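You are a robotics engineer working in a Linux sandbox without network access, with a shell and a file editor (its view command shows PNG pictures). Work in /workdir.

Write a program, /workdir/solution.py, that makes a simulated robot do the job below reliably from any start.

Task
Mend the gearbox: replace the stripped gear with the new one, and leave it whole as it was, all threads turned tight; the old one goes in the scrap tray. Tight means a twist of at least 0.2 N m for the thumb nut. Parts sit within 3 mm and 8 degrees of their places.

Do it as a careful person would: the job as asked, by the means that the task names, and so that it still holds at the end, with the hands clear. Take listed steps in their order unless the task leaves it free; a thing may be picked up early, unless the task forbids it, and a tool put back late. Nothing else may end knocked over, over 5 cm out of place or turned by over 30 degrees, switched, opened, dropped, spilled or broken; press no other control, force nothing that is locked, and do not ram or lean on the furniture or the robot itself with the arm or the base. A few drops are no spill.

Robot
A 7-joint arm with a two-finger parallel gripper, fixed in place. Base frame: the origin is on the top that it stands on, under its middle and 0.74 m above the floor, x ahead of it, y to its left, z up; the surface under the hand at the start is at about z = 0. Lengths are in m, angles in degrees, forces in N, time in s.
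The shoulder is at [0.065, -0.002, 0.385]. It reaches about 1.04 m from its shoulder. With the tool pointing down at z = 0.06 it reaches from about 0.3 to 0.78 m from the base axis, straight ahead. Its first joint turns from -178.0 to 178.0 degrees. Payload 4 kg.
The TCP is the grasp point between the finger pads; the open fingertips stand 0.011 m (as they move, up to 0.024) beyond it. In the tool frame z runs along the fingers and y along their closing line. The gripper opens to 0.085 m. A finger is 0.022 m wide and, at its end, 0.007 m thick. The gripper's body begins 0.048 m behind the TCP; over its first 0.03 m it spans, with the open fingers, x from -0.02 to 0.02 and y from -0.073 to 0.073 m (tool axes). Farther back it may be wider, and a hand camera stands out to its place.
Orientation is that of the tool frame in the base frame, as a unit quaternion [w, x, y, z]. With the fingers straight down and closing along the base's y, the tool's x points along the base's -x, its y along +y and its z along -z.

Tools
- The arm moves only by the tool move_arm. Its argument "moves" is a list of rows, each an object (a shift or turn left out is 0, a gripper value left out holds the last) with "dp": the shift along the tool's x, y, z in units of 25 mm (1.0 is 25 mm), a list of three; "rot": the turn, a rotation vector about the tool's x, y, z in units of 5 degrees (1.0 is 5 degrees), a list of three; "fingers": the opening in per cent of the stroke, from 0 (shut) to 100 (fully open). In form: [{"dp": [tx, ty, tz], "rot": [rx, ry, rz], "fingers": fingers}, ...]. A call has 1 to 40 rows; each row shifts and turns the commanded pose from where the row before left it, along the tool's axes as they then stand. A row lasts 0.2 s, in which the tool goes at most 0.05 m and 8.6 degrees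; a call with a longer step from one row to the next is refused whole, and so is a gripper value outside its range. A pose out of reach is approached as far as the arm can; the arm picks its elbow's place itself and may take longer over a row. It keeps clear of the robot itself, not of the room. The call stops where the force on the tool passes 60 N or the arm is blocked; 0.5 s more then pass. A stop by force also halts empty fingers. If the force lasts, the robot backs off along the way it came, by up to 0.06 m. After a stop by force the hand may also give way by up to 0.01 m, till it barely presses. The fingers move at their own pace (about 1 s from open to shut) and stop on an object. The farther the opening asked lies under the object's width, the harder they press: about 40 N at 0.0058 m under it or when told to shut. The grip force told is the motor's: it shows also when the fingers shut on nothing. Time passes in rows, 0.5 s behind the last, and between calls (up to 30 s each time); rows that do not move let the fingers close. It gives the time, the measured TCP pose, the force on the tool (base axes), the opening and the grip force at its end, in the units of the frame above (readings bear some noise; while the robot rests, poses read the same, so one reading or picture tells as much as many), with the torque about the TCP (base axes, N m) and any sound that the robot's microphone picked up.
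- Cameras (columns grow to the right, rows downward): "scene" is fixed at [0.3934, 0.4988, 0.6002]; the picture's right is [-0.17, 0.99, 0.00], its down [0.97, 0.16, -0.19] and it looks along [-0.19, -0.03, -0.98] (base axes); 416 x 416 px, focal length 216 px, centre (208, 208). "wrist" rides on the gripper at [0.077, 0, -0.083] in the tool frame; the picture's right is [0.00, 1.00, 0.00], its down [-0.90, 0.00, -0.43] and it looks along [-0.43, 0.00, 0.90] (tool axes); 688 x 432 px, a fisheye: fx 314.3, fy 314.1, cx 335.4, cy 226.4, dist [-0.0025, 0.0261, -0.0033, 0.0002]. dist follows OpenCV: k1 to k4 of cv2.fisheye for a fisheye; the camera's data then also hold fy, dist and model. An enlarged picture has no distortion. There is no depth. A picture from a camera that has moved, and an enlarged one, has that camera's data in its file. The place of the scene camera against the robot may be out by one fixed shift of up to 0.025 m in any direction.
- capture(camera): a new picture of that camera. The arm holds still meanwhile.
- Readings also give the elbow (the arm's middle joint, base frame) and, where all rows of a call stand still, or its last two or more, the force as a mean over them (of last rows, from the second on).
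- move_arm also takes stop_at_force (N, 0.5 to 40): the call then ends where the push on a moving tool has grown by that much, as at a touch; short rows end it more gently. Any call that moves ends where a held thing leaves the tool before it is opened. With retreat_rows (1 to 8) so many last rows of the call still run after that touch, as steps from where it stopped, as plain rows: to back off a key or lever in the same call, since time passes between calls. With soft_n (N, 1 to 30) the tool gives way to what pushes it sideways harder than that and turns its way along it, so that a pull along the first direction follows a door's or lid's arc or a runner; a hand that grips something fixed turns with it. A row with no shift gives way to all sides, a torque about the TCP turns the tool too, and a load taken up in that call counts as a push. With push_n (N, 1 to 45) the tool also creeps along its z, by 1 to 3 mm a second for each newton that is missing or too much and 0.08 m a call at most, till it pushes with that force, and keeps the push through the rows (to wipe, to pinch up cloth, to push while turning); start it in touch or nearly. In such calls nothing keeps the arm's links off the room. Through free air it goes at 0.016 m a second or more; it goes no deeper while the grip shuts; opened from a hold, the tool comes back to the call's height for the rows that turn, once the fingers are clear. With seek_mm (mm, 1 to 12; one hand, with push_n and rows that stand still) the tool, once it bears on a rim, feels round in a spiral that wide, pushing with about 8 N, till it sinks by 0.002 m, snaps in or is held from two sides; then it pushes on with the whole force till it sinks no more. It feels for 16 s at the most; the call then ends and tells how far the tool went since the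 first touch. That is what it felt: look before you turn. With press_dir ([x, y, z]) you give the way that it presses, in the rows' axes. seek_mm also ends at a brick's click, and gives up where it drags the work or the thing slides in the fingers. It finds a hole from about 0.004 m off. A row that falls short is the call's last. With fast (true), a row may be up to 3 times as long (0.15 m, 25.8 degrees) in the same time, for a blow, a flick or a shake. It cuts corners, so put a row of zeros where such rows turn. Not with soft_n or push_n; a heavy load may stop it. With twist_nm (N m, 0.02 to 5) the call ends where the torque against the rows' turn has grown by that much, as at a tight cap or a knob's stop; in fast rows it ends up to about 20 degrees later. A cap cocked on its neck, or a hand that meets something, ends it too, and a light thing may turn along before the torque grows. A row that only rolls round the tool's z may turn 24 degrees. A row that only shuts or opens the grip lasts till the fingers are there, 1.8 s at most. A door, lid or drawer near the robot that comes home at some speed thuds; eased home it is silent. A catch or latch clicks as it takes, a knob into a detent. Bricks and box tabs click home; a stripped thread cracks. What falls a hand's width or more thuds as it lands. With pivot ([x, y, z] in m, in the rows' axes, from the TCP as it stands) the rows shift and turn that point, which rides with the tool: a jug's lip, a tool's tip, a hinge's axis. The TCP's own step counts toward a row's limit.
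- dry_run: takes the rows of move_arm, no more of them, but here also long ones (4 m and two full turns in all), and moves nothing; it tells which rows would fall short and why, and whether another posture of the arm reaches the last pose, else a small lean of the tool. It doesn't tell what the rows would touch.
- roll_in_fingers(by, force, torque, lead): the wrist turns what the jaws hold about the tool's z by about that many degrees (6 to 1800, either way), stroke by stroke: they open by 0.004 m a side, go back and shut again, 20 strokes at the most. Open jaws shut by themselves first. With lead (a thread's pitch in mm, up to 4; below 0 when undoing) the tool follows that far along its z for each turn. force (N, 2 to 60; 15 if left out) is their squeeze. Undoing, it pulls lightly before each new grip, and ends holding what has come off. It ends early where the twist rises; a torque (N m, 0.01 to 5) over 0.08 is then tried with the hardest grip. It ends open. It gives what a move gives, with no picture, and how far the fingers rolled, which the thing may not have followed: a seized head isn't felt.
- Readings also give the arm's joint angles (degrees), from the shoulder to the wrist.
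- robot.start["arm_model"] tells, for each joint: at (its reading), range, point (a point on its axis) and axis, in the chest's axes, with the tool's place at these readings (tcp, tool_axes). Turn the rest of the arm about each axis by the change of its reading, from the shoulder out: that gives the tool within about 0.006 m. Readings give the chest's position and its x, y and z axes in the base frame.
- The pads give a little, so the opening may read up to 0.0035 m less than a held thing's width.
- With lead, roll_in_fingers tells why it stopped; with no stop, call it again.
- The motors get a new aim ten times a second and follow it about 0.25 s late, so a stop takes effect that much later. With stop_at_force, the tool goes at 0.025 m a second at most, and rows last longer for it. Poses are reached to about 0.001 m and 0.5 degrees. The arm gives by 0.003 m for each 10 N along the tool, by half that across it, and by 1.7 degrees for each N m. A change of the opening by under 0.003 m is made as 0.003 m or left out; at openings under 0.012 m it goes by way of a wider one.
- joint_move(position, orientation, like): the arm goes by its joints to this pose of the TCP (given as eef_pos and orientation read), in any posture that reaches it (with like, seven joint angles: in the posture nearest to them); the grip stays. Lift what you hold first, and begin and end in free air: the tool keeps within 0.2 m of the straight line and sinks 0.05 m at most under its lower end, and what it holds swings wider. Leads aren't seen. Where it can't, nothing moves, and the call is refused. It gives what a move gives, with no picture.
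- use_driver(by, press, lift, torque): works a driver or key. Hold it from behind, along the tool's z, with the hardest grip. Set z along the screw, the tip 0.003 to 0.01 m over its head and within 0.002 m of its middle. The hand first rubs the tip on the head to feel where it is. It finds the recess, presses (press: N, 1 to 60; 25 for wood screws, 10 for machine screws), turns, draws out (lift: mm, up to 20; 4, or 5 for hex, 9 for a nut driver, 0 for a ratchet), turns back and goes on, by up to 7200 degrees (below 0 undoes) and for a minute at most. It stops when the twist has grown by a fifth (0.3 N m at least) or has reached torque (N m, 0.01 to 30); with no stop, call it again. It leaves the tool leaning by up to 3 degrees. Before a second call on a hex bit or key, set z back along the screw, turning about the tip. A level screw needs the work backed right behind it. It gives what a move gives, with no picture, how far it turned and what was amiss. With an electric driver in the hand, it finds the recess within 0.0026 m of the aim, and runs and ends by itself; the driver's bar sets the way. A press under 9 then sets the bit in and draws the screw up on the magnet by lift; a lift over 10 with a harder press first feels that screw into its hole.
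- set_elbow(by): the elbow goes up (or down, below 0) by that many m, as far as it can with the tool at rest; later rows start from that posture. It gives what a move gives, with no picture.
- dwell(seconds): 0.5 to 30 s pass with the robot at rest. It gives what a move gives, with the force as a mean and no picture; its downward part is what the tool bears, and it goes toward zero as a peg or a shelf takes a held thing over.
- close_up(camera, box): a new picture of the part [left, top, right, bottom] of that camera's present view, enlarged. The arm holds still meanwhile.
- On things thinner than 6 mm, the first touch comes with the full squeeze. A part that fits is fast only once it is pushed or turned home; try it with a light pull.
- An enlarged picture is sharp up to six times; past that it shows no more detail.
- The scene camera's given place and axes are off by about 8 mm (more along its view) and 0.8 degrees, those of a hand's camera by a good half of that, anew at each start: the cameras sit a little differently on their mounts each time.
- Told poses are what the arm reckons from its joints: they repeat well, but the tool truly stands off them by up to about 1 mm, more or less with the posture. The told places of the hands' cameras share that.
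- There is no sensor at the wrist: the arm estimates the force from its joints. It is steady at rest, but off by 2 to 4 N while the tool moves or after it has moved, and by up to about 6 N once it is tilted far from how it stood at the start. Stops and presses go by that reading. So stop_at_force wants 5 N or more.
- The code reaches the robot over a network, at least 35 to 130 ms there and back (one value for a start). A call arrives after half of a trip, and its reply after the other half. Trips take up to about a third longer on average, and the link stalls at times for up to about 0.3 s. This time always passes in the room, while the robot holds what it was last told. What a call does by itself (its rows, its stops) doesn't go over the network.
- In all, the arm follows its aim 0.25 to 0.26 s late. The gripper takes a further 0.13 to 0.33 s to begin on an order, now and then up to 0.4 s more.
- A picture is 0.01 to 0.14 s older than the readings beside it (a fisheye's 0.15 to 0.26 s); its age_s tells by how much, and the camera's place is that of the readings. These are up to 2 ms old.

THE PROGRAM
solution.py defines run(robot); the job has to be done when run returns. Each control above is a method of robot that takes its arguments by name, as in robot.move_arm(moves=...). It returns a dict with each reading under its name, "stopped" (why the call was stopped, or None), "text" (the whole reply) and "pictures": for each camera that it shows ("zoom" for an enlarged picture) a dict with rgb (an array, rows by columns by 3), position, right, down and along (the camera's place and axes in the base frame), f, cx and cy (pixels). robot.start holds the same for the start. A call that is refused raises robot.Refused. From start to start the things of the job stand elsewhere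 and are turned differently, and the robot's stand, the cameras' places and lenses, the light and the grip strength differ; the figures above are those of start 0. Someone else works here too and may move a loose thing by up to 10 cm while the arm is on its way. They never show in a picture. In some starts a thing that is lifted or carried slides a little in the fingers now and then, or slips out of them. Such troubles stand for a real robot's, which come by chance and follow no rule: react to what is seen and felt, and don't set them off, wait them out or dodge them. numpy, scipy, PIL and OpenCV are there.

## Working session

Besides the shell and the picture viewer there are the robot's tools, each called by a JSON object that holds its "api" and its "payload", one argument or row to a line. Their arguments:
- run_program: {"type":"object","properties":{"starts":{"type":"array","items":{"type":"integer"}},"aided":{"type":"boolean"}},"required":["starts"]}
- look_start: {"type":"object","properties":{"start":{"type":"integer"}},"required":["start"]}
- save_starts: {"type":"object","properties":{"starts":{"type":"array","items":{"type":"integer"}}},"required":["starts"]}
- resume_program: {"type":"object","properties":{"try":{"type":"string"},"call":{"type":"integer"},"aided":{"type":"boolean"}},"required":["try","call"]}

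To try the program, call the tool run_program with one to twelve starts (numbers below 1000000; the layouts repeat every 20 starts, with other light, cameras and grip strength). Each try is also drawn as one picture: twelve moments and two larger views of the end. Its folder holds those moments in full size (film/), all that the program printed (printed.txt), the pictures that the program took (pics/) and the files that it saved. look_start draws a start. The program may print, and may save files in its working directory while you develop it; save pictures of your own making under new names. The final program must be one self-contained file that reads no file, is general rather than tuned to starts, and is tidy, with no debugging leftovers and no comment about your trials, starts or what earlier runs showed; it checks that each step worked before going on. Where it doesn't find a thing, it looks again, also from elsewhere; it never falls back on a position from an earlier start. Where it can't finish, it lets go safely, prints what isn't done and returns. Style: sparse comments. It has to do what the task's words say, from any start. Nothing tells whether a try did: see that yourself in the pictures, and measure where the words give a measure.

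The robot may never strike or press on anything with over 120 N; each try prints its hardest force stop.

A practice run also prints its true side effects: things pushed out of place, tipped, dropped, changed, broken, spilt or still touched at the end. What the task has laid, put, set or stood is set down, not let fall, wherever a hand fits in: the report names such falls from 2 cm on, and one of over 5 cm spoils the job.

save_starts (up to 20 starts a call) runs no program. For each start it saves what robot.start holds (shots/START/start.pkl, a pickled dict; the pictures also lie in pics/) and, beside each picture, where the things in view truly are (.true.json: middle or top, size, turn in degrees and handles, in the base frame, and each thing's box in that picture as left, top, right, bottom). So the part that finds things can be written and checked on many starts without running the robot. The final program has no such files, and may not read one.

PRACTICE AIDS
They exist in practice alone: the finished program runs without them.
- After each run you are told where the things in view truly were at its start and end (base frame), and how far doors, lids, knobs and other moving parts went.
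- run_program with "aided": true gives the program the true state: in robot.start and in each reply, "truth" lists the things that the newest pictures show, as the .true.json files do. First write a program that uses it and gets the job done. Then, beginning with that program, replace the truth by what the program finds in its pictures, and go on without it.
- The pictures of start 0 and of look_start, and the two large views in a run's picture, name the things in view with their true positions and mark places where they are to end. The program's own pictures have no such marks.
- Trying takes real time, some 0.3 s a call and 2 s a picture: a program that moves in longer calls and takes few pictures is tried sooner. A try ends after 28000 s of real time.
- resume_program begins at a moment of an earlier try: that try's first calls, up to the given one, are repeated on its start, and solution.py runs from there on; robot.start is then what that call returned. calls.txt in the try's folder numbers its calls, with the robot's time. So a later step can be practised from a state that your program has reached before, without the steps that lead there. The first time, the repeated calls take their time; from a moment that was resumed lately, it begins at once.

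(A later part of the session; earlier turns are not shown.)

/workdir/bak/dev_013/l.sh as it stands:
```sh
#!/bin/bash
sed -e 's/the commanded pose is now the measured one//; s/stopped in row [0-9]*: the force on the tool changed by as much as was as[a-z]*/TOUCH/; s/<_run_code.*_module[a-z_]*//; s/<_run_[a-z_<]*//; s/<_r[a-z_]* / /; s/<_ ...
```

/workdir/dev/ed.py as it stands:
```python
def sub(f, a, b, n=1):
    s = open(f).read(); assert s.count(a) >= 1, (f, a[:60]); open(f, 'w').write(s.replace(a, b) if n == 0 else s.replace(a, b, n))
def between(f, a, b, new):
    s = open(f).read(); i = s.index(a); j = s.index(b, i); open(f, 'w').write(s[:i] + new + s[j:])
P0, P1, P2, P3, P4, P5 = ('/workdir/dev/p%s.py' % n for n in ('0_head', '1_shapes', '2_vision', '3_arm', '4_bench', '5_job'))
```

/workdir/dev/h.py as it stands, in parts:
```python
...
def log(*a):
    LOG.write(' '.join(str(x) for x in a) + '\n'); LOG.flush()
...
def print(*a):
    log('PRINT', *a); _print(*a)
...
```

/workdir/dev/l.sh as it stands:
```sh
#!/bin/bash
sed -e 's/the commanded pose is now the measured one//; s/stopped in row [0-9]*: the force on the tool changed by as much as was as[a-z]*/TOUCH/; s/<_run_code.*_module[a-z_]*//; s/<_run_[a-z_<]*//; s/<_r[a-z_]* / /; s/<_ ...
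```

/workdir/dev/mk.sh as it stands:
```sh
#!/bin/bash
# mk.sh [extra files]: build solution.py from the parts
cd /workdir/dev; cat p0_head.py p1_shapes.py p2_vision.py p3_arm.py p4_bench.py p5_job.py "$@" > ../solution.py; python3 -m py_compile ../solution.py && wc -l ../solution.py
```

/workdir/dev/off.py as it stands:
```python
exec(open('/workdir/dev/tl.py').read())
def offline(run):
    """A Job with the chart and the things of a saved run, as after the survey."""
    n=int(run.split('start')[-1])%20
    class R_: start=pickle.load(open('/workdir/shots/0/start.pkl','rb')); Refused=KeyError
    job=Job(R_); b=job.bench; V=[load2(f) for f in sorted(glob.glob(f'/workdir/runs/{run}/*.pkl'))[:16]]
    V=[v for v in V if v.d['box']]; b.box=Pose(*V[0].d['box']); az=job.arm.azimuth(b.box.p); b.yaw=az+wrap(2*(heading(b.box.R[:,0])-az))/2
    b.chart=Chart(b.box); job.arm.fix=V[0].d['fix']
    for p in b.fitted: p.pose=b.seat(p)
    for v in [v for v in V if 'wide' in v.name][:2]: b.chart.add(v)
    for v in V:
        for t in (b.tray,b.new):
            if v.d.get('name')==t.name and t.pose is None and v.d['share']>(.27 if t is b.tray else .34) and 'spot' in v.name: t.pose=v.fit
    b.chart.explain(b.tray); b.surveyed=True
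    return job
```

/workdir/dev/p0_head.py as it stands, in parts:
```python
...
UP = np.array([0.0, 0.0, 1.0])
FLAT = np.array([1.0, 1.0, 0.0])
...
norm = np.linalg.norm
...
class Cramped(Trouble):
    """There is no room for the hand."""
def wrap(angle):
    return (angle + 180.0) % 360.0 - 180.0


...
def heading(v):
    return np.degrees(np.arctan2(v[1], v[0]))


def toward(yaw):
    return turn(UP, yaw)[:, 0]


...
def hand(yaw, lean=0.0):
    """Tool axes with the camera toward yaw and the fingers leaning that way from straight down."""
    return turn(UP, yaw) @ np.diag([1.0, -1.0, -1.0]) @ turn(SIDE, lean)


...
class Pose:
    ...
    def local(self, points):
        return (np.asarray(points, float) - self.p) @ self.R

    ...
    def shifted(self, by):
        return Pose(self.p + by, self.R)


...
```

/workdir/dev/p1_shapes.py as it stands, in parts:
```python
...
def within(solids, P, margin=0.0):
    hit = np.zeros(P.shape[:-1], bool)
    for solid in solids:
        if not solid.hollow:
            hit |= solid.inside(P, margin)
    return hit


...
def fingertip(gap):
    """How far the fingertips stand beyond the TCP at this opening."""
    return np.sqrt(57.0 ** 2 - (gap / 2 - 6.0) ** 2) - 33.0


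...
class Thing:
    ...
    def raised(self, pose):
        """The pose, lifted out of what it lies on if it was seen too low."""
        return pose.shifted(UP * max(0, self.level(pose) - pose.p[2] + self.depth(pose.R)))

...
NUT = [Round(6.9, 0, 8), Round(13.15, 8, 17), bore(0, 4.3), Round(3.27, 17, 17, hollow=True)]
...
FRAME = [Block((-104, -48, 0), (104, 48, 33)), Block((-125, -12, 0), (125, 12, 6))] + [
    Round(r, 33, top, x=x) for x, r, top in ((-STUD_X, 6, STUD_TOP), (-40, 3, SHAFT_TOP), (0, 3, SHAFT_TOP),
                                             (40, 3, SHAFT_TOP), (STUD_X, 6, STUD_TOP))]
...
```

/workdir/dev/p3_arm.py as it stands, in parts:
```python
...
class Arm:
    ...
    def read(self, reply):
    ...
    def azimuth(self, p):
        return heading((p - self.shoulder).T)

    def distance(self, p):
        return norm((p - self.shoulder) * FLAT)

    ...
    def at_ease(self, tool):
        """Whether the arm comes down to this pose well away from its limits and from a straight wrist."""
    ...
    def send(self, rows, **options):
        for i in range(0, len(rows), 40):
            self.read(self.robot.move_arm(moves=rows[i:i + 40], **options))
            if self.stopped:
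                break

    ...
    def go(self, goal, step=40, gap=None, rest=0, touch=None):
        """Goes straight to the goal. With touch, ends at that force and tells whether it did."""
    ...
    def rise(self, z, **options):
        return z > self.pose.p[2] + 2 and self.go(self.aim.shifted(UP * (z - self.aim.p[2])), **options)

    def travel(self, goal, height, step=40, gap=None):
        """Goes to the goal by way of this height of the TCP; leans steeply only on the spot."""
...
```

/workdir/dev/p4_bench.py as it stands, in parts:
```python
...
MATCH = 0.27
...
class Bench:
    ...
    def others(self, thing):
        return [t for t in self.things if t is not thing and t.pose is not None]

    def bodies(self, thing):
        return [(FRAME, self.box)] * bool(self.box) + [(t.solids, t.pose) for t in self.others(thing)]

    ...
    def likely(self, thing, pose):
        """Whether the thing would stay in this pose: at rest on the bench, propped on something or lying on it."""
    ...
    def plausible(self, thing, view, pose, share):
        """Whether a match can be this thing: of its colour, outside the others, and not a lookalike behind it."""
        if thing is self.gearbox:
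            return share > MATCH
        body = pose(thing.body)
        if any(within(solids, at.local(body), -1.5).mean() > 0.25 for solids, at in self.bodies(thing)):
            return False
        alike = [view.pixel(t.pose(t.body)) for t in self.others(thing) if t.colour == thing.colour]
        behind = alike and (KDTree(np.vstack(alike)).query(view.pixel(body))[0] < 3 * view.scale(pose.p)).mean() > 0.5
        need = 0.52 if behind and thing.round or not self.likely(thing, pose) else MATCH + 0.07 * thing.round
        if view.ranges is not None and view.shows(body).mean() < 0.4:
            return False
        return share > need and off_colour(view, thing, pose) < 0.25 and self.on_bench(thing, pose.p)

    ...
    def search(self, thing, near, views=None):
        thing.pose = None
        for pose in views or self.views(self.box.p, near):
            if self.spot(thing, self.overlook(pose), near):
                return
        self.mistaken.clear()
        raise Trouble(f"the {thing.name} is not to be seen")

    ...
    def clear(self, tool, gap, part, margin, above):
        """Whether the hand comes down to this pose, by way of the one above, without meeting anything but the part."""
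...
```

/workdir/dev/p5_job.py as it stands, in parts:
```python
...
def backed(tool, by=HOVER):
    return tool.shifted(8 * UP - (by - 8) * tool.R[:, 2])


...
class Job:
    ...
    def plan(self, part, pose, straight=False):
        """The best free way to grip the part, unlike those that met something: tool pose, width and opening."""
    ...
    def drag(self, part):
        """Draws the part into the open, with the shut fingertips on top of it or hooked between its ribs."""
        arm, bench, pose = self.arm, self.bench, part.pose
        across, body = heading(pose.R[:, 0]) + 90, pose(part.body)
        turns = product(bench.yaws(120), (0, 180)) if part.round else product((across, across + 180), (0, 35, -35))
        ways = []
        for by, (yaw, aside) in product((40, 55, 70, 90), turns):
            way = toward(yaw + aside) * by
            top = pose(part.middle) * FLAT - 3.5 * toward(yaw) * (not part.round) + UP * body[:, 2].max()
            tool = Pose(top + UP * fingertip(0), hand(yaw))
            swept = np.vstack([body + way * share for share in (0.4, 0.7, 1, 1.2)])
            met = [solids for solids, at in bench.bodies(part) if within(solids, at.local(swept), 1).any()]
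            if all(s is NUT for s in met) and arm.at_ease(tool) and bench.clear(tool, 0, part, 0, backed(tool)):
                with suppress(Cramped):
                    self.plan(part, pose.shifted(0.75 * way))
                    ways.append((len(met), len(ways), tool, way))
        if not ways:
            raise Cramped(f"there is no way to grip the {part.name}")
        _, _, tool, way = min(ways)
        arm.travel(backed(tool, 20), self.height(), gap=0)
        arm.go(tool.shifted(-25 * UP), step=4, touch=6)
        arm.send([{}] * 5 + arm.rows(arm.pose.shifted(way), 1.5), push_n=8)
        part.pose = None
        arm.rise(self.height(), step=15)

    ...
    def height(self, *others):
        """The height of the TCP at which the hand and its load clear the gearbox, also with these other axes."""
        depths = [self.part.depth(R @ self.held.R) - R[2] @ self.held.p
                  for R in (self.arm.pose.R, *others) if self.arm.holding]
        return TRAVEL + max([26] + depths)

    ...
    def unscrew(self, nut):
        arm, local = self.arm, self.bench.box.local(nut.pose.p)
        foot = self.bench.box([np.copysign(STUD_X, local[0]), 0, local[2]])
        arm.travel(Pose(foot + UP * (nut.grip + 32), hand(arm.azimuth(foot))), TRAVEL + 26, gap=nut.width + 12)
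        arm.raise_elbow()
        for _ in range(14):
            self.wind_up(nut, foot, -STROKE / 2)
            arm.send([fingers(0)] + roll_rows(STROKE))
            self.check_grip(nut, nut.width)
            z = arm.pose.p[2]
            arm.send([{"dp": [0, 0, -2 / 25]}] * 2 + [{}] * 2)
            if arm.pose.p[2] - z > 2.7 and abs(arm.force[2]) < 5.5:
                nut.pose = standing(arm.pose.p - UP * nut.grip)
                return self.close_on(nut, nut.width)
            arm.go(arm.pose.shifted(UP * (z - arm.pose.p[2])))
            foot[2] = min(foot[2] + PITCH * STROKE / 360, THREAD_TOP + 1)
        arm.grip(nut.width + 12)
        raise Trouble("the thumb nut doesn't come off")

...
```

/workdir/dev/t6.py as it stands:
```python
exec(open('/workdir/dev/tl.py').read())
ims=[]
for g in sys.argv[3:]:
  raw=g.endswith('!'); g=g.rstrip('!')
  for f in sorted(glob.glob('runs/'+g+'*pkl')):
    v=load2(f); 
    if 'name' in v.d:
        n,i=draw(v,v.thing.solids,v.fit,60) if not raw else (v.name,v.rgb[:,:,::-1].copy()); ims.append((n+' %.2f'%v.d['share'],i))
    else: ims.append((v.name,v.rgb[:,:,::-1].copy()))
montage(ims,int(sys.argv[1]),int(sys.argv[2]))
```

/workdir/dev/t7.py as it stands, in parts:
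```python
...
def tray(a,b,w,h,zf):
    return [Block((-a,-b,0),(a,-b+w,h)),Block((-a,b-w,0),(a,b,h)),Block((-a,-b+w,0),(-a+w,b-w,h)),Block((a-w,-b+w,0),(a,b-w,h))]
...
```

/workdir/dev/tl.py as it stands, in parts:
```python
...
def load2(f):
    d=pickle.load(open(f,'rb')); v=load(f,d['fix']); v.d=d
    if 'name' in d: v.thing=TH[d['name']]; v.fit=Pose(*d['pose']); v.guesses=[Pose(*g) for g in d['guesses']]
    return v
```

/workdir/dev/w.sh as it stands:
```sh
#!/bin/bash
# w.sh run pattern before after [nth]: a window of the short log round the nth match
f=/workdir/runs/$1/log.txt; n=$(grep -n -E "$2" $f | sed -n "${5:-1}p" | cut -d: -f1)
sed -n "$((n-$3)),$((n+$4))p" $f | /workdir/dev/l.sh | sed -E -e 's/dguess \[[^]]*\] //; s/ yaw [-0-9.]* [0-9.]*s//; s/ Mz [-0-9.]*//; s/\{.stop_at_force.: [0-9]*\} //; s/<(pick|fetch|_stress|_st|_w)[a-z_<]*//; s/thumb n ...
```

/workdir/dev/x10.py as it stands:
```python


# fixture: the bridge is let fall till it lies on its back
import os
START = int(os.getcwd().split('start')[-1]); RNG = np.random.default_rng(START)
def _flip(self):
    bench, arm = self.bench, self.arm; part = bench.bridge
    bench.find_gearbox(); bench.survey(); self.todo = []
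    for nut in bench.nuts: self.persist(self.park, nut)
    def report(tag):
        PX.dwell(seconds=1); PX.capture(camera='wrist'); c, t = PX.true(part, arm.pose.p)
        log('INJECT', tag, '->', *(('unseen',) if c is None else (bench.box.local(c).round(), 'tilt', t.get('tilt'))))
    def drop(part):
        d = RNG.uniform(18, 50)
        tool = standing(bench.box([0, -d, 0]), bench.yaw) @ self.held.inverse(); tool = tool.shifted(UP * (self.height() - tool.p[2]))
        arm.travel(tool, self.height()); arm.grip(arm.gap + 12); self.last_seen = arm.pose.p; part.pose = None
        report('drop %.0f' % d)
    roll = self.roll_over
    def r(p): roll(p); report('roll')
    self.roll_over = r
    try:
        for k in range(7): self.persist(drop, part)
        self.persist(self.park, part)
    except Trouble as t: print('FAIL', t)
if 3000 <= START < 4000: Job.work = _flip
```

```bash
cd /workdir && dev/mk.sh h.py >/dev/null && cat dev/tl.py && cat > dev/t36.py <<'EOF'
exec(open('/workdir/dev/off.py').read())
for run,f in (('029_start3000','129'),('029_start3003','046'),('029_start3007','095'),('029_start3012','020'),('029_start3013','030')):
    job=offline(run); b=job.bench; a=job.arm
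    v=load2(glob.glob(f'runs/{run}/{f}_*.pkl')[0])
    for t,p in zip(b.things,v.d['poses']): t.pose=p and Pose(*p)
    part=b.bridge; pose=part.raised(v.fit); part.pose=pose
    print(run,'r',round(a.distance(pose.p)),'az',round(a.azimuth(pose.p)),'local',b.box.local(pose.p).round(),'yaw',round(wrap(2*(heading(pose.R[:,0])-b.yaw))/2),[b.box.local(t.pose.p).round()[:2].tolist() for t in b.nuts+[b.new,b.tray] if t.pose])
    across, body = heading(pose.R[:, 0]) + 90, pose(part.body)
    for by,(yaw,aside) in product((40,55,70,90),product((across, across + 180), (0, 35, -35))):
        way = toward(yaw + aside) * by
        if b.box.R[:,1]@way*b.box.local(pose.p)[1]<0: continue
        top = pose(part.middle) * FLAT - 3.5 * toward(yaw) * (not part.round) + UP * body[:, 2].max()
        tool = Pose(top + UP * fingertip(0), hand(yaw))
        swept = np.vstack([body + way * share for share in (0.4, 0.7, 1, 1.2)])
        met = [solids for solids, at in b.bodies(part) if within(solids, at.local(swept), 1).any()]
        try: job.plan(part,pose.shifted(.75*way)); pl=True
        except Cramped: pl=False
        print('  ',by,aside,'met',[('nut' if s is NUT else 'frame' if s is FRAME else 'other') for s in met],'ease',a.at_ease(tool),'clear',b.clear(tool,0,part,0,backed(tool)),'plan',pl)
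EOF
python3 dev/t36.py
```

```text
import sys,glob,pickle,re,time
sys.path.insert(0,'/workdir/dev')
for f in ('p0_head','p1_shapes','p2_vision','p3_arm','p4_bench','p5_job'): exec(open(f'/workdir/dev/{f}.py').read())
from m import montage
np.set_printoptions(precision=2,suppress=True,linewidth=170)
def load(f,fix=np.zeros(6)):
    d=pickle.load(open(f,'rb')); v=View(d['pic'],fix,Pose(d['p'],d['R']),d['gap']); v.truth=d.get('truth'); v.gap=d['gap']; v.name=re.sub(r'.*start','s',f)[:-4]; return v
def truth(v,name,near=None):
    T=[t for t in v.truth if t['name']==name]
    if not T: return None
    return min(T,key=lambda t:norm(np.array(t['centre'])*1000-(v.tool.p if near is None else near)))
def draw(v,solids,pose,crop=0,im=None):
    im=v.rgb[:,:,::-1].copy() if im is None else im
    P,T,s=outline(v,solids,pose,1.5); uv=v.pixel(pose(P))
    k=1
    if crop and len(uv):
        lo=np.maximum(uv.min(0)-crop,0).astype(int); hi=(uv.max(0)+crop).astype(int); im=im[lo[1]:hi[1],lo[0]:hi[0]]; uv=uv-lo
        k=688/max(im.shape[:2]); im=cv2.resize(im,None,fx=k,fy=k,interpolation=cv2.INTER_CUBIC); uv=(uv+.5)*k-.5
    for u in uv: cv2.circle(im,tuple(np.round(u*8).astype(int)),12,(255,0,255),-1,cv2.LINE_AA,3)
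    return v.name,im
class _A: pass
BENCH=Bench(_A()); TH={t.name:t for t in BENCH.things+[BENCH.gearbox]}
def load2(f):
    d=pickle.load(open(f,'rb')); v=load(f,d['fix']); v.d=d
    if 'name' in d: v.thing=TH[d['name']]; v.fit=Pose(*d['pose']); v.guesses=[Pose(*g) for g in d['guesses']]
    return v
029_start3000 r 428 az 62 local [ -1. -61.   2.] yaw -2 [[-160.0, -40.0], [51.0, -110.0], [189.0, -76.0], [-270.0, 49.0]]
   40 0 met ['nut'] ease True clear False plan True
   40 35 met ['nut'] ease True clear False plan True
   40 -35 met ['nut'] ease True clear False plan True
   55 0 met ['nut'] ease True clear False plan True
   55 35 met ['nut'] ease True clear False plan True
   55 -35 met ['nut'] ease True clear False plan True
   70 0 met ['nut'] ease True clear False plan True
   70 35 met ['nut'] ease True clear False plan True
   70 -35 met ['nut'] ease True clear False plan True
   90 0 met ['nut'] ease True clear False plan True
   90 35 met ['nut'] ease True clear False plan True
   90 -35 met ['nut'] ease True clear False plan True
029_start3003 r 502 az -90 local [  4. -63.  16.] yaw -8 [[-101.0, -100.0], [161.0, -40.0], [245.0, 167.0], [-269.0, 50.0]]
   40 0 met ['nut'] ease True clear False plan True
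   40 35 met [] ease True clear False plan True
   40 -35 met ['frame', 'nut'] ease True clear False plan True
   55 0 met ['nut'] ease True clear False plan True
   55 35 met [] ease True clear False plan True
   55 -35 met ['nut'] ease True clear False plan True
   70 0 met ['nut'] ease True clear False plan True
   70 35 met [] ease True clear False plan True
   70 -35 met ['nut'] ease True clear False plan True
   90 0 met ['nut'] ease True clear False plan True
   90 35 met [] ease True clear False plan True
   90 -35 met ['nut'] ease True clear False plan True
029_start3007 r 497 az -88 local [ -2. -52.   7.] yaw 0 [[-100.0, -100.0], [170.0, -20.0], [131.0, -77.0], [-7.0, 98.0]]
   40 0 met ['nut'] ease True clear False plan False
   40 35 met ['other'] ease True clear False plan False
   40 -35 met ['nut'] ease True clear False plan False
   55 0 met ['nut'] ease True clear False plan True
   55 35 met ['other'] ease True clear False plan True
   55 -35 met ['nut'] ease True clear False plan True
   70 0 met ['nut'] ease True clear False plan True
   70 35 met ['other'] ease True clear False plan True
   70 -35 met ['nut'] ease True clear False plan True
   90 0 met ['nut'] ease True clear False plan True
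   90 35 met [] ease True clear False plan True
   90 -35 met ['nut'] ease True clear False plan True
029_start3012 r 510 az -100 local [  1. -59.   2.] yaw 2 [[-120.0, -100.0], [160.0, -40.0], [305.0, 22.0], [-270.0, 51.0]]
   40 0 met [] ease True clear False plan True
   40 35 met [] ease True clear False plan True
   40 -35 met ['nut'] ease True clear False plan True
   55 0 met [] ease True clear False plan True
   55 35 met [] ease True clear False plan True
   55 -35 met ['nut'] ease True clear False plan True
   70 0 met [] ease True clear False plan True
   70 35 met [] ease True clear False plan True
   70 -35 met ['nut'] ease True clear False plan True
   90 0 met [] ease True clear False plan True
   90 35 met [] ease True clear False plan True
   90 -35 met ['nut'] ease True clear False plan True
029_start3013 r 419 az 51 local [-10. -74.  15.] yaw 18 [[-160.0, -40.0], [11.0, -100.0], [-49.0, -135.0], [-270.0, 53.0]]
   40 0 met ['frame', 'nut', 'other'] ease True clear True plan True
   40 35 met ['frame', 'nut', 'other'] ease True clear True plan True
   40 -35 met ['frame', 'nut', 'other'] ease True clear True plan True
   55 0 met ['nut', 'other'] ease True clear True plan False
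   55 35 met ['frame', 'nut', 'other'] ease True clear True plan True
   55 -35 met ['nut', 'other'] ease True clear True plan False
   70 0 met ['nut', 'other'] ease True clear True plan False
   70 35 met ['frame', 'nut', 'other'] ease True clear True plan True
   70 -35 met ['nut', 'other'] ease True clear True plan False
   90 0 met ['nut', 'other'] ease True clear True plan False
   90 35 met ['nut', 'other'] ease True clear True plan True
   90 -35 met ['nut', 'other'] ease True clear True plan False
```

```bash
cd /workdir && cat > dev/t37.py <<'EOF'
import glob,re,numpy as np
T=[];F=[]
for f in sorted(glob.glob('/workdir/runs/02[0-9]_*/log.txt')):
    for l in open(f):
        m=re.search(r'SEE (\d+) (spot|confirm) bridge share ([\d.]+) off(\d+)(FLOAT)? \[([^\]]*)\] tilt (\d+).*ERR \[([^\]]*)\] tilt (\d+)',l)
        if not m: continue
        e=np.linalg.norm([float(x) for x in m[8].replace(',',' ').split()][:2])
        (T if e<15 else F).append((m[2],float(m[3]),int(m[4]),bool(m[5]),int(m[7]),int(m[9]),round(e),f.split('/')[-2],m[1]))
for k in ('spot','confirm'):
    t=sorted([x for x in T if x[0]==k],key=lambda x:x[1]); f=sorted([x for x in F if x[0]==k and x[2]<3],key=lambda x:-x[1])
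    print(k,len(t),len(f)); print(' true low'); [print('  ',x) for x in t[:14]]; print(' false high'); [print('  ',x) for x in f[:8]]
EOF
python3 dev/t37.py; grep -n "def off_colour" -A14 dev/p2_vision.py
```

```text
spot 128 57
 true low
   ('spot', 0.35, 1, False, 14, 138, 5, '029_start3000', '34')
   ('spot', 0.36, 0, False, 49, 41, 1, '029_start3007', '37')
   ('spot', 0.45, 0, False, 90, 90, 3, '029_start3001', '56')
   ('spot', 0.46, 1, False, 164, 138, 5, '029_start3000', '104')
   ('spot', 0.46, 0, False, 40, 41, 1, '029_start3007', '51')
   ('spot', 0.47, 1, False, 165, 138, 5, '029_start3000', '108')
   ('spot', 0.49, 2, False, 62, 41, 6, '029_start3007', '44')
   ('spot', 0.5, 1, False, 164, 138, 6, '029_start3000', '67')
   ('spot', 0.5, 0, False, 90, 90, 1, '029_start3001', '41')
   ('spot', 0.51, 0, False, 1, 0, 2, '023_start42', '33')
   ('spot', 0.51, 0, False, 1, 0, 1, '023_start42', '111')
   ('spot', 0.52, 0, False, 1, 0, 2, '023_start42', '90')
   ('spot', 0.52, 0, False, 90, 90, 1, '029_start3001', '22')
   ('spot', 0.53, 0, False, 1, 0, 2, '023_start42', '53')
 false high
   ('spot', 0.36, 2, False, 92, 90, 265, '029_start3001', '161')
   ('spot', 0.33, 2, False, 80, 0, 282, '023_start42', '70')
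   ('spot', 0.33, 2, False, 89, 90, 285, '029_start3001', '127')
   ('spot', 0.3, 2, False, 89, 90, 273, '029_start3001', '75')
   ('spot', 0.3, 2, True, 170, 90, 317, '029_start3001', '87')
   ('spot', 0.29, 2, False, 92, 90, 296, '029_start3001', '64')
   ('spot', 0.28, 2, False, 91, 0, 283, '023_start42', '59')
   ('spot', 0.28, 2, False, 170, 138, 313, '029_start3000', '72')
confirm 104 3
 true low
   ('confirm', 0.2, 1, False, 1, 138, 11, '029_start3000', '68')
   ('confirm', 0.22, 2, True, 16, 138, 12, '029_start3000', '106')
   ('confirm', 0.23, 2, False, 94, 90, 11, '029_start3001', '105')
   ('confirm', 0.26, 2, False, 7, 138, 5, '029_start3000', '35')
   ('confirm', 0.28, 2, True, 13, 138, 13, '029_start3000', '105')
   ('confirm', 0.37, 0, False, 1, 0, 0, '024_start122', '62')
   ('confirm', 0.39, 0, False, 0, 0, 1, '021_start100', '31')
   ('confirm', 0.4, 0, False, 1, 0, 1, '021_start106', '31')
   ('confirm', 0.4, 0, False, 1, 0, 1, '024_start120', '69')
   ('confirm', 0.41, 1, False, 43, 138, 7, '029_start3000', '109')
   ('confirm', 0.42, 0, False, 0, 0, 0, '024_start116', '46')
   ('confirm', 0.43, 0, False, 1, 0, 1, '024_start118', '100')
   ('confirm', 0.43, 1, False, 43, 138, 7, '029_start3000', '110')
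   ('confirm', 0.44, 0, False, 0, 0, 0, '024_start117', '81')
 false high
   ('confirm', 0.39, 2, False, 94, 90, 309, '029_start3001', '129')
   ('confirm', 0.26, 2, False, 91, 0, 44, '029_start3001', '47')
   ('confirm', 0.16, 2, False, 28, 90, 287, '029_start3001', '76')
241:def off_colour(view, thing, pose):
242-    """The share of the thing's silhouette that has a colour which the thing can't have."""
243-    P = pose(thing.body)
244-    P = P[view.shows(P)]
245-    if not len(P):
246-        return 1.0
247-    r, g, b = view.sample(view.log, view.pixel(P)[None])[0].T
248-    gaudy = np.ptp([r, g, b], axis=0) > 0.5
249-    return {"red": r - g < 0.2, "yellow": g - b < 0.1, "blue": r - b > 0.3, "light": gaudy,
250-            "dark": gaudy | (g > 4.5)}[thing.colour].mean()
251-
252-
253-class Chart:
254-    """The bench from above: where it is bare, and where something large and unknown stands."""
255-
```

```bash
cd /workdir && dev/w.sh 029_start3013 "doesn't come off" 75 6 1 | cut -c1-120 | awk 'NR<=22 || NR>=66'
```

```text
 SEE 10 spot new share 0.59 off0 [309 393 0] tilt 0 ERR [-0 -0 0] tilt 0
 SEE 12 spot scrap tray share 0.59 off0 [598 421 -0] tilt 0 ERR [0 1 -0.] tilt None
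travel<unscrew p [431 326 148] F [1 1 -0] gap 38 q [36 43 -7 95 7 41 -6] 
wind_up<unscrew p [432 327 148] F [3 1 0] gap 34 q [73 54 55 96 -51 58 -102] 
wind_up<unscrew p [431 325 116] F [2 0 0] gap 34 q [72 56 53 97 -54 55 -100] 
unscrew p [433 326 118] F [3 -1 2] gap 26 q [10 60 -55 95 59 56 99] 
unscrew p [433 326 118] F [6 0 -5] gap 26 q [10 60 -55 95 58 56 99] 
unscrew p [433 326 118] F [5 0 -5] gap 26 q [10 60 -55 95 58 56 99] 
wind_up<unscrew p [431 326 120] F [2 -1 0] gap 35 q [71 55 52 98 -53 54 -102] 
wind_up<unscrew p [432 325 117.] F [1 -0 0] gap 35 q [71 56 51 97 -53 54 -101] 
unscrew p [433 325 119.] F [1 -1 2] gap 26 q [11 59 -52 95 56 55 101] 
unscrew p [433 325 119.] F [4 2 -4] gap 26 q [11 59 -52 95 56 55 101] 
unscrew p [433 325 119.] F [4 2 -5] gap 26 q [11 59 -52 95 56 55 101] 
wind_up<unscrew p [431 326 121] F [1 0 1] gap 35 q [72 57 55 97 -55 56 -100] 
wind_up<unscrew p [431 325 117] F [2 0 0] gap 35 q [72 57 54 97 -55 56 -99] 
unscrew p [433 326 119] F [1 -1 2] gap 26 q [11 59 -52 95 56 55 101] 
unscrew p [433 326 119] F [4 -0 -5] gap 26 q [11 59 -52 95 56 55 101] 
unscrew p [433 326 119] F [4 -0 -5] gap 26 q [11 59 -52 95 56 55 101] 
wind_up<unscrew p [432 326 123] F [0 0 1] gap 35 q [74 58 58 97 -57 58 -99] 
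wind_up<unscrew p [431 325 117] F [0 -0 1] gap 35 q [74 58 57 98 -58 58 -98] 
unscrew p [433 326 120] F [3 -2 5] gap 26 q [12 58 -51 95 55 54 102] 
unscrew p [433 326 120] F [5 -0 -1] gap 26 q [12 58 -51 95 55 54 102] 
unscrew p [433 326 124] F [4 0 0] gap 26 q [9 61 -56 94 59 58 99] 
unscrew p [433 326 126] F [3 0 -2] gap 26 q [9 61 -57 94 58 58 100] 
unscrew p [433 325 126] F [3 0 -1] gap 26 q [9 61 -57 94 58 58 99] 
wind_up<unscrew p [431 326 125] F [1 1 0] gap 35 q [74 58 58 97 -57 59 -98] 
wind_up<unscrew p [432 325 123] F [1 1 0] gap 35 q [74 58 58 97 -58 59 -98] 
unscrew p [433 326 124] F [4 1 0] gap 26 q [11 58 -52 94 55 55 101] 
unscrew p [433 326 126] F [7 0 -1] gap 26 q [11 58 -52 95 55 55 101] 
unscrew p [433 326 126.] F [6 1 -0] gap 26 q [11 58 -52 95 55 55 101] 
grip<unscrew p [431 325 125] F [1 1 -0] gap 38 q [11 58 -52 95 55 55 101] 
PRINT nut: the thumb nut doesn't come off
 SEE 14 spot nut share 0.62 off0 [312 201 86] tilt 2 ERR [1 -2 -2] tilt 0
 SEE 15 spot nut share 0.71 off1 [433 326 91] tilt 2 ERR [0 1 -2] tilt 0
travel<unscrew p [431 325 150] F [2 1 1] gap 38 q [24 46 -27 94 28 46 -23] 
```

```bash
cd /workdir && dev/w.sh 029_start3013 "doesn't come off" 75 45 1 | cut -c1-120 | awk 'NR>22 && NR<66 || NR>76' | grep -v "^wind_up" | head -75; grep -n "unscrew" runs/029_start3013/log.txt | sed -n 4,6p | cut -c1-330
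```

```text
unscrew p [433 326 120] F [5 -0 -1] gap 26 q [12 58 -51 95 55 54 102] 
unscrew p [433 325 122] F [2 -3 0] gap 26 q [12 58 -50 95 53 53 103] 
unscrew p [433 325 122] F [3 -1 -6] gap 26 q [12 58 -50 94 53 53 103] 
unscrew p [433 325 122] F [3 -1 -6] gap 26 q [12 58 -50 94 53 54 103] 
unscrew p [434 325 123] F [4 -2 3] gap 26 q [10 60 -54 95 57 56 100] 
unscrew p [434 326 123] F [4 -1 -4] gap 26 q [10 60 -54 95 57 56 100] 
unscrew p [434 325 123] F [4 -1 -4] gap 26 q [10 60 -54 95 57 56 100] 
unscrew p [433 326 124] F [3 -0 2] gap 26 q [9 60 -56 94 58 58 100] 
unscrew p [433 326 124] F [6 1 -4] gap 26 q [9 60 -56 94 58 58 99] 
unscrew p [433 326 124] F [6 1 -4] gap 26 q [9 60 -56 94 58 58 99] 
unscrew p [433 326 124] F [4 -1 4] gap 26 q [10 60 -54 95 57 57 100] 
unscrew p [432 325 126] F [6 -0 0] gap 26 q [10 59 -55 95 57 57 100] 
unscrew p [433 326 124] F [6 -0 1] gap 26 q [10 60 -54 95 57 57 100] 
unscrew p [433 326 124] F [5 0 0] gap 26 q [9 61 -56 94 59 58 99] 
unscrew p [433 326 126] F [4 -0 -0] gap 26 q [9 61 -56 94 58 58 100] 
unscrew p [433 326 124] F [4 -0 1] gap 26 q [9 61 -56 94 59 58 99] 
unscrew p [433 326 125.] F [2 -0 3] gap 26 q [9 61 -56 94 58 58 99] 
unscrew p [432 326 127] F [3 1 -1] gap 26 q [9 60 -56 94 58 58 99] 
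unscrew p [433 325 125] F [4 2 0] gap 26 q [10 60 -56 94 58 58 99] 
unscrew p [433 326 125] F [5 -0 0] gap 26 q [9 61 -56 94 59 58 99] 
unscrew p [433 326 127] F [5 -0 -2] gap 26 q [9 60 -57 94 59 59 99] 
unscrew p [433 326 126] F [4 1 -0] gap 26 q [9 61 -57 94 59 59 99] 
unscrew p [433 326 124] F [2 -3 2] gap 26 q [9 61 -56 94 58 58 100] 
unscrew p [433 326 126] F [5 -0 -0] gap 26 q [9 61 -56 94 58 59 99] 
unscrew p [433 325 126] F [7 0 0] gap 26 q [9 60 -56 94 58 58 99] 
 SEE 15 spot nut share 0.71 off1 [433 326 91] tilt 2 ERR [0 1 -2] tilt 0
travel<unscrew p [431 325 150] F [2 1 1] gap 38 q [24 46 -27 94 28 46 -23] 
unscrew p [433 325 119] F [3 1 1] gap 26 q [10 61 -55 94 58 57 100] 
unscrew p [433 325 122] F [7 1 0] gap 26 q [10 60 -55 94 58 57 100] 
grip<close_on<unscrew p [433 325 122] F [7 1 0] gap 26 q [10 60 -55 94 58 57 100] 
pull<lift p [432 325 145] F [3 2 -0] gap 26 q [9 58 -56 94 55 60 101] 
travel<hover<park<_flip p [454 408 145] F [1 -0 1] gap 26 q [32 53 -25 78 25 53 -17] 
travel<hover<park<_flip p [454 407 86] F [2 2 -0] gap 26 q [33 58 -23 79 27 47 -19] 
 SEE 16 inspect nut share 0.56 off0 [455 409 63] tilt 1 ERR [-0 0 -0] tilt 0
travel<park<_flip p [453 405 68] F [1 -0 -0] gap 26 q [44 57 -1 80 1 42 -1] 
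descend<park<_flip p [453 406 23] F [2 0 0] gap 26 q [44 62 -1 79 1 38 -1] TOUCH 
grip<let_go<park<_flip p [453 406 23] F [2 0 -0] gap 43 q [44 62 -1 79 1 38 -1] 
rise<let_go<park<_flip p [453 405 68] F [2 0 -1] gap 43 q [44 57 -1 80 1 42 -1] 
travel<unscrew p [312 204 149] F [2 1 0] gap 39 q [37 29 -1 128 2 22 -1] 
unscrew p [310 204 117] F [-1 0 4] gap 26 q [10 42 -39 128 60 29 85] 
unscrew p [310 204 117] F [2 3 -8] gap 26 q [10 42 -39 128 60 29 85] 
unscrew p [310 204 117] F [1 3 -8] gap 26 q [10 42 -39 128 60 29 85] 
unscrew p [310 204 118] F [-1 2 3] gap 26 q [9 43 -41 128 61 30 85] 
unscrew p [310 204 118] F [-1 3 -4] gap 26 q [9 43 -41 128 61 30 85] 
unscrew p [310 204 118] F [-0 3 -5] gap 26 q [9 43 -41 128 61 30 85] 
unscrew p [310 204 119] F [-2 1 3] gap 26 q [7 44 -44 128 62 32 83] 
unscrew p [310 204 119] F [-1 2 -4] gap 26 q [7 44 -44 128 62 32 83] 
unscrew p [310 204 119] F [-1 2 -5] gap 26 q [7 44 -44 128 62 32 83] 
unscrew p [311 204 120] F [1 0 4] gap 26 q [7 44 -44 128 62 33 83] 
unscrew p [311 204 120] F [5 2 -7] gap 26 q [7 44 -44 128 62 33 83] 
unscrew p [311 204 120] F [5 2 -7] gap 26 q [7 44 -44 128 62 33 83] 
24:32 56  unscrew<pick<fetch<_flip<_run_code<_run_modu  p [433.1 326.  118.1] F [3.7, -1.3, 2.1] Mz -0.09 gap 26.9 q [ 10  60 -55  95  59  56  99]  
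25:33 57  unscrew<pick<fetch<_flip<_run_code<_run_modu  p [433.1 326.  118.1] F [6.1, 0.8, -5.5] Mz -0.08 gap 26.9 q [ 10  60 -55  95  58  56  99]  
26:34 58  unscrew<pick<fetch<_flip<_run_code<_run_modu  p [433.1 326.  118.1] F [5.7, 0.7, -5.1] Mz -0.06 gap 26.9 q [ 10  60 -55  95  58  56  99]  
```

```bash
cd /workdir && grep "unscrew" runs/029_start3013/log.txt | sed -n 1,80p | sed -E 's/<pick[a-z_<]*//; s/ Mz [-0-9.]*//' | cut -c1-125 | sed -n 26,62p
```

```text
54 112  unscrew  p [433.4 325.7 122.1] F [3.7, -1.2, -6.8] gap 26.9 q [ 12  58 -50  94  53  54 103]  
55 118  wind_up<unscrew  p [432.3 326.1 123.7] F [3.1, -0.3, -0.4] gap 34.8 q [ 74  59  59  97 -58  59 -98]  
56 119  wind_up<unscrew {'stop_at_force': 15} p [431.6 326.2 120.5] F [1.9, 1.1, 0.3] gap 34.8 q [ 74  59  58  97 -58  59 -97
57 124  unscrew  p [434.4 325.9 123.1] F [4.1, -2.6, 3.1] gap 26.9 q [ 10  60 -54  95  57  56 100]  
58 125  unscrew  p [434.4 326.  123.1] F [4.5, -1.7, -4.2] gap 26.9 q [ 10  60 -54  95  57  56 100]  
59 126  unscrew  p [434.5 325.9 123.1] F [4.7, -1.0, -4.5] gap 26.9 q [ 10  60 -54  95  57  56 100]  
60 132  wind_up<unscrew  p [431.4 327.4 124.3] F [2.4, -0.9, 2.2] gap 35.5 q [  72   56   53   97  -53   55 -102]  
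61 133  wind_up<unscrew {'stop_at_force': 15} p [431.5 325.7 122.2] F [1.8, 0.0, 1.3] gap 35.5 q [  71   56   52   97  -53   
62 138  unscrew  p [433.4 326.  124.1] F [3.1, -0.6, 2.1] gap 26.9 q [  9  60 -56  94  58  58 100]  
63 139  unscrew  p [433.4 326.  124.1] F [6.2, 1.7, -4.1] gap 26.9 q [  9  60 -56  94  58  58  99]  
64 140  unscrew  p [433.4 326.  124.1] F [6.3, 1.9, -4.2] gap 26.9 q [  9  60 -56  94  58  58  99]  
65 146  wind_up<unscrew  p [432.4 326.3 125.6] F [2.2, 0.2, -0.1] gap 34.8 q [  71   55   51   97  -52   54 -103]  
66 146  wind_up<unscrew {'stop_at_force': 15} p [431.6 325.8 122.3] F [3.5, 0.4, -1.2] gap 34.8 q [  71   55   51   97  -52  
67 152  unscrew  p [433.3 326.2 124.2] F [4.7, -1.4, 4.5] gap 26.9 q [ 10  60 -54  95  57  57 100]  
68 153  unscrew  p [432.7 325.9 126.3] F [6.0, -0.8, 0.2] gap 26.9 q [ 10  59 -55  95  57  57 100]  
69 154  unscrew  p [433.1 326.1 124.7] F [6.3, -0.3, 1.1] gap 26.9 q [ 10  60 -54  95  57  57 100]  
70 159  wind_up<unscrew  p [431.4 326.7 124. ] F [1.7, 0.7, -0.4] gap 35.5 q [ 74  57  57  98 -57  58 -99]  
71 160  wind_up<unscrew {'stop_at_force': 15} p [432.3 325.4 122.6] F [-0.8, 0.9, 0.0] gap 35.5 q [ 73  58  57  97 -56  58 -9
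72 165  unscrew  p [433.9 326.1 124.4] F [5.0, 0.6, 0.3] gap 26.9 q [  9  61 -56  94  59  58  99]  
73 166  unscrew  p [433.5 326.3 126.7] F [4.1, -0.7, -0.7] gap 26.9 q [  9  61 -56  94  58  58 100]  
74 167  unscrew  p [433.8 326.  124.8] F [4.4, -0.8, 1.6] gap 26.9 q [  9  61 -56  94  59  58  99]  
75 172  wind_up<unscrew  p [431.4 326.5 125. ] F [1.9, 0.0, 1.1] gap 34.8 q [ 74  58  57  97 -57  58 -99]  
76 173  wind_up<unscrew {'stop_at_force': 15} p [431.5 326.  123.6] F [1.8, 0.8, 0.8] gap 34.8 q [ 73  58  57  97 -56  58 -99
77 178  unscrew  p [433.7 326.5 125. ] F [2.2, -0.5, 3.5] gap 26.9 q [  9  61 -56  94  58  58  99]  
78 180  unscrew  p [432.9 326.  127.1] F [3.8, 1.8, -1.1] gap 26.9 q [  9  60 -56  94  58  58  99]  
79 180  unscrew  p [433.1 325.8 125.6] F [4.6, 2.3, 0.3] gap 26.9 q [ 10  60 -56  94  58  58  99]  
80 185  wind_up<unscrew  p [432.1 326.5 125. ] F [1.1, 1.4, 1.5] gap 35.5 q [ 74  58  57  97 -57  58 -99]  
81 186  wind_up<unscrew {'stop_at_force': 15} p [432.  326.  123.9] F [1.5, 0.4, 1.0] gap 35.5 q [ 73  58  57  97 -56  58 -99
82 191  unscrew  p [433.3 326.2 125.1] F [5.8, -0.3, 0.4] gap 26.9 q [  9  61 -56  94  59  58  99]  
83 193  unscrew  p [433.1 326.2 127.2] F [5.3, -0.1, -2.1] gap 26.9 q [  9  60 -57  94  59  59  99]  
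84 193  unscrew  p [433.4 326.2 126.3] F [4.0, 1.2, -0.4] gap 26.9 q [  9  61 -57  94  59  59  99]  
85 198  wind_up<unscrew  p [431.5 326.7 125.9] F [1.6, 2.1, 0.1] gap 34.8 q [ 74  57  57  97 -56  58 -99]  
86 199  wind_up<unscrew {'stop_at_force': 15} p [432.8 325.5 123.1] F [1.3, 1.3, -1.0] gap 34.8 q [ 73  58  56  97 -56  58 -9
87 204  unscrew  p [433.7 326.2 124.7] F [2.1, -3.1, 2.4] gap 26.9 q [  9  61 -56  94  58  58 100]  
88 206  unscrew  p [433.6 326.  126.7] F [5.1, -0.9, -0.8] gap 26.9 q [  9  61 -56  94  58  59  99]  
89 206  unscrew  p [433.6 325.9 126.3] F [7.1, 0.1, 0.1] gap 26.9 q [  9  60 -56  94  58  58  99]  
90 211  wind_up<unscrew  p [432.2 326.7 125.5] F [1.2, -1.1, 0.5] gap 34.8 q [ 73  57  57  97 -56  58 -99]  
```

```bash
cd /workdir && cat > dev/t38.py <<'EOF'
import glob,re,numpy as np
rows=[]
for f in sorted(glob.glob('/workdir/runs/02[1-9]_*/log.txt')):
    L=[l for l in open(f)]
    seq=[]
    for i,l in enumerate(L):
        m=re.match(r'\d+ \d+ +(\S+).* p \[([^\]]*)\] F \[([^\]]*)\]',l)
        if not m: continue
        seq.append((m[1].split('<')[:3],float(m[2].split()[2]),float(m[3].split(',')[2])))
    n=0
    for i,s in enumerate(seq[:-3]):
        if s[0][:2]==['travel','unscrew']: n=0
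        if seq[i][0][0]=='wind_up' and seq[i][0][1]=='unscrew' and seq[i+1][0][0]=='unscrew' and seq[i+2][0][0]=='unscrew':
            n+=1; ok='close_on' in seq[i+3][0]
            rows.append((f.split('/')[-2],n,seq[i+2][1]-seq[i+1][1],seq[i+1][2],seq[i+2][2],ok))
ok=[r for r in rows if r[5]]; no=[r for r in rows if not r[5]]
print(len(ok),len(no))
print('strokes',np.bincount([r[1] for r in ok]))
print('ok dz',np.percentile([r[2] for r in ok],[0,5,25,50,75,100]),'F',np.percentile([r[4] for r in ok],[0,5,50,95,100]))
e=[r for r in no if r[1]<=6]
print('held dz',np.percentile([r[2] for r in e],[0,5,50,75,95,99,100]).round(1),'F',np.percentile([r[4] for r in e],[0,5,50,95,99,100]), 'dF',np.percentile([r[4]-r[3] for r in e],[0,5,50,95,99,100]))
print('ok dF',np.percentile([r[4]-r[3] for r in ok],[0,5,50,95,100]))
for r in no:
    if r[1]>8: print(r[0],r[1],round(r[2],1),r[3],r[4])
EOF
python3 dev/t38.py
```

```text
94 696
strokes [ 0  2  0  0  0  0  0  0 71 12  5  1  2  1]
ok dz [2.7 2.7 2.9 3.2 3.4 4.3] F [-5.   -3.47 -1.05  0.8   1.2 ]
held dz [-0.1  0.   0.   0.   0.1  0.1  0.1] F [-13.5   -10.9    -7.5    -4.185  -2.971  -1.3  ] dF [-14.3   -12.6    -9.2    -6.185  -5.057  -4.4  ]
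ok dF [-6.1  -4.67 -2.35  0.    1.7 ]
021_start103 9 2.2 0.9 -1.4
021_start103 10 2.1 1.5 -0.9
021_start103 11 1.7 1.3 -0.7
021_start103 12 2.2 1.2 -0.9
021_start105 9 2.6 1.4 -1.7
021_start105 10 2.6 2.4 -1.3
021_start105 9 2.6 2.1 -1.4
022_start44 9 2.6 0.3 -0.2
022_start45 9 2.0 3.4 -0.8
022_start47 9 2.2 -1.3 -2.9
022_start47 10 2.4 -1.5 -3.3
022_start47 11 2.4 -0.8 -3.2
025_start1005 9 2.4 -1.3 -3.2
028_start208 9 2.6 -0.2 -3.2
028_start208 10 2.6 -0.5 -2.4
028_start208 11 2.6 0.2 -2.7
029_start3003 9 2.6 0.9 -1.9
029_start3013 9 2.3 0.3 -0.7
029_start3013 10 2.1 3.5 -1.1
029_start3013 11 2.1 0.4 -2.1
029_start3013 12 2.0 2.4 -0.8
029_start3013 13 2.1 0.8 -2.3
029_start3013 14 1.9 0.6 -1.1
```

```bash
cd /workdir && cat >> dev/t38.py <<'EOF'
print([ (r[1],round(r[2],1),r[4]) for r in no if r[1] in (7,8) and r[2]>0.15])
print(np.percentile([r[2] for r in no if r[1] in (7,8) and r[2]<1],[0,50,100]))
EOF
python3 dev/t38.py | tail -2
```

```text
[(8, 2.1, -1.4), (8, 2.1, -0.4), (8, 1.9, -0.8), (8, 1.8, -1.4), (8, 2.1, -1.5), (8, 2.4, -1.5), (8, 2.7, -0.6), (8, 2.1, -1.5), (8, 2.0, -3.1), (8, 2.1, -3.7), (8, 2.7, -2.0), (8, 2.6, -1.4), (8, 2.1, -2.6), (8, 2.6, 0.9), (8, 2.7, -3.3), (8, 2.6, -2.6), (8, 2.4, -3.2), (8, 2.7, 0.5), (8, 2.1, -1.9), (8, 2.4, -0.7), (8, 2.1, 0.2), (8, 2.5, -0.6)]
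[0.  0.  0.1]
```

```bash
cd /workdir && cat > dev/edit40.py <<'EOF'
exec(open('/workdir/dev/ed.py').read())
sub(P5,"if arm.pose.p[2] - z > 2.7 and abs(arm.force[2]) < 5.5:","if arm.pose.p[2] - z > 1.2 and abs(arm.force[2]) < 5.5:")
sub(P4,"""        need = 0.52 if behind and thing.round or not self.likely(thing, pose) else MATCH + 0.07 * thing.round
""","""        doubtful = behind and thing.round or not self.likely(thing, pose)
        need = 0.52 if doubtful else {self.tray: MATCH, self.bridge: 0.42}.get(thing, 0.34)
""")
between(P5,"        ways = []\n","        if not ways:","""        ways = []
        for by, (yaw, aside), ahead in product((40, 55, 70, 90), turns, [0] if part.round else (-3.5, 5, 12)):
            way = toward(yaw + aside) * by
            top = pose(part.middle) * FLAT + ahead * toward(yaw) + UP * body[:, 2].max()
            tool = Pose(top + UP * fingertip(0), hand(yaw))
            swept = np.vstack([body + way * share for share in (0.4, 0.7, 1, 1.2)])
            met = [solids for solids, at in bench.bodies(part) if within(solids, at.local(swept), 1).any()]
            if any(s is FRAME or s is bench.tray.solids for s in met):
                continue
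            if arm.at_ease(tool) and bench.clear(tool, 0, part, 0, backed(tool)):
                with suppress(Cramped):
                    self.plan(part, pose.shifted(0.75 * way))
                    ways.append((sum(1 if s is NUT else 3 for s in met), len(ways), tool, way))
""")
EOF
cat dev/ed.py; python3 dev/edit40.py; sed -n '/def drag/,/def check_grip/p' dev/p5_job.py; python3 dev/t6.py 2 600 029_start3001/061 029_start3001/101
```

```text
def sub(f, a, b, n=1):
    s = open(f).read(); assert s.count(a) >= 1, (f, a[:60]); open(f, 'w').write(s.replace(a, b) if n == 0 else s.replace(a, b, n))
def between(f, a, b, new):
    s = open(f).read(); i = s.index(a); j = s.index(b, i); open(f, 'w').write(s[:i] + new + s[j:])
P0, P1, P2, P3, P4, P5 = ('/workdir/dev/p%s.py' % n for n in ('0_head', '1_shapes', '2_vision', '3_arm', '4_bench', '5_job'))
    def drag(self, part):
        """Draws the part into the open, with the shut fingertips on top of it or hooked between its ribs."""
        arm, bench, pose = self.arm, self.bench, part.pose
        across, body = heading(pose.R[:, 0]) + 90, pose(part.body)
        turns = product(bench.yaws(120), (0, 180)) if part.round else product((across, across + 180), (0, 35, -35))
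        ways = []
        for by, (yaw, aside), ahead in product((40, 55, 70, 90), turns, [0] if part.round else (-3.5, 5, 12)):
            way = toward(yaw + aside) * by
            top = pose(part.middle) * FLAT + ahead * toward(yaw) + UP * body[:, 2].max()
            tool = Pose(top + UP * fingertip(0), hand(yaw))
            swept = np.vstack([body + way * share for share in (0.4, 0.7, 1, 1.2)])
            met = [solids for solids, at in bench.bodies(part) if within(solids, at.local(swept), 1).any()]
            if any(s is FRAME or s is bench.tray.solids for s in met):
                continue
            if arm.at_ease(tool) and bench.clear(tool, 0, part, 0, backed(tool)):
                with suppress(Cramped):
                    self.plan(part, pose.shifted(0.75 * way))
                    ways.append((sum(1 if s is NUT else 3 for s in met), len(ways), tool, way))
        if not ways:
            raise Cramped(f"there is no way to grip the {part.name}")
        _, _, tool, way = min(ways)
        arm.travel(backed(tool, 20), self.height(), gap=0)
        arm.go(tool.shifted(-25 * UP), step=4, touch=6)
        arm.send([{}] * 5 + arm.rows(arm.pose.shifted(way), 1.5), push_n=8)
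        part.pose = None
        arm.rise(self.height(), step=15)

    def check_grip(self, part, width, slack=4):
```

View /workdir/v/m.png

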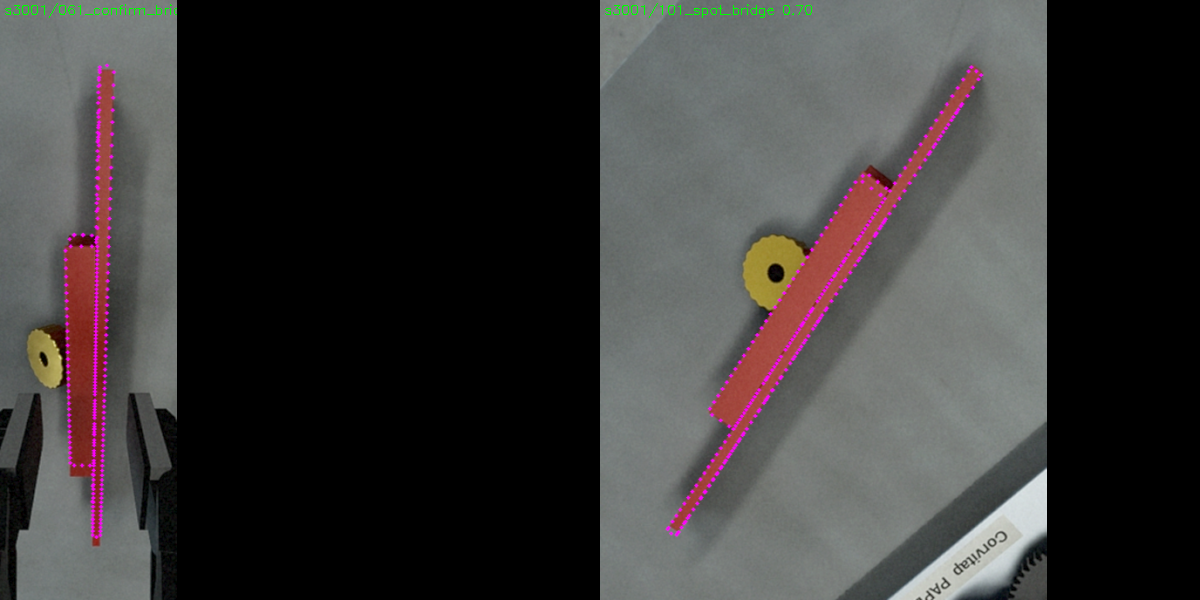

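```bash
cd /workdir && cat > dev/edit41.py <<'EOF'
exec(open('/workdir/dev/ed.py').read())
between(P5,"        ways = []\n","    def check_grip","""        top = pose(part.middle) * FLAT + UP * (body[:, 2].max() + fingertip(0))
        ways = []
        for by, (yaw, aside) in product((40, 55, 70, 90), turns):
            way = toward(yaw + aside) * by
            swept = np.vstack([body + way * share for share in (0.4, 0.7, 1, 1.2)])
            met = [t for t in bench.others(part) if within(t.solids, t.pose.local(swept), 1).any()]
            if bench.tray in met or within(FRAME, bench.box.local(swept), 1).any():
                continue
            tools = [Pose(top + ahead * toward(yaw), hand(yaw)) for ahead in ([0] if part.round else (-3.5, 5, 12))]
            tools = [tool for tool in tools if arm.at_ease(tool) and bench.clear(tool, 0, part, 0, backed(tool))]
            with suppress(Cramped):
                if tools and self.plan(part, pose.shifted(0.75 * way)):
                    ways.append((sum(1 if t in bench.nuts else 3 for t in met), len(ways), tools[0], way, met))
        if not ways:
            raise Cramped(f"there is no way to grip the {part.name}")
        _, _, tool, way, met = min(ways)
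        arm.travel(backed(tool, 20), self.height(), gap=0)
        arm.go(tool.shifted(-25 * UP), step=4, touch=6)
        arm.send([{}] * 5 + arm.rows(arm.pose.shifted(way), 1.5), push_n=8)
        part.pose = None
        arm.rise(self.height(), step=15)
        for thing in met:
            with suppress(Trouble):
                bench.search(thing, thing.pose.p + way / 2)

""")
EOF
python3 dev/edit41.py && dev/mk.sh h.py x10.py
```

```text
1645 ../solution.py
```

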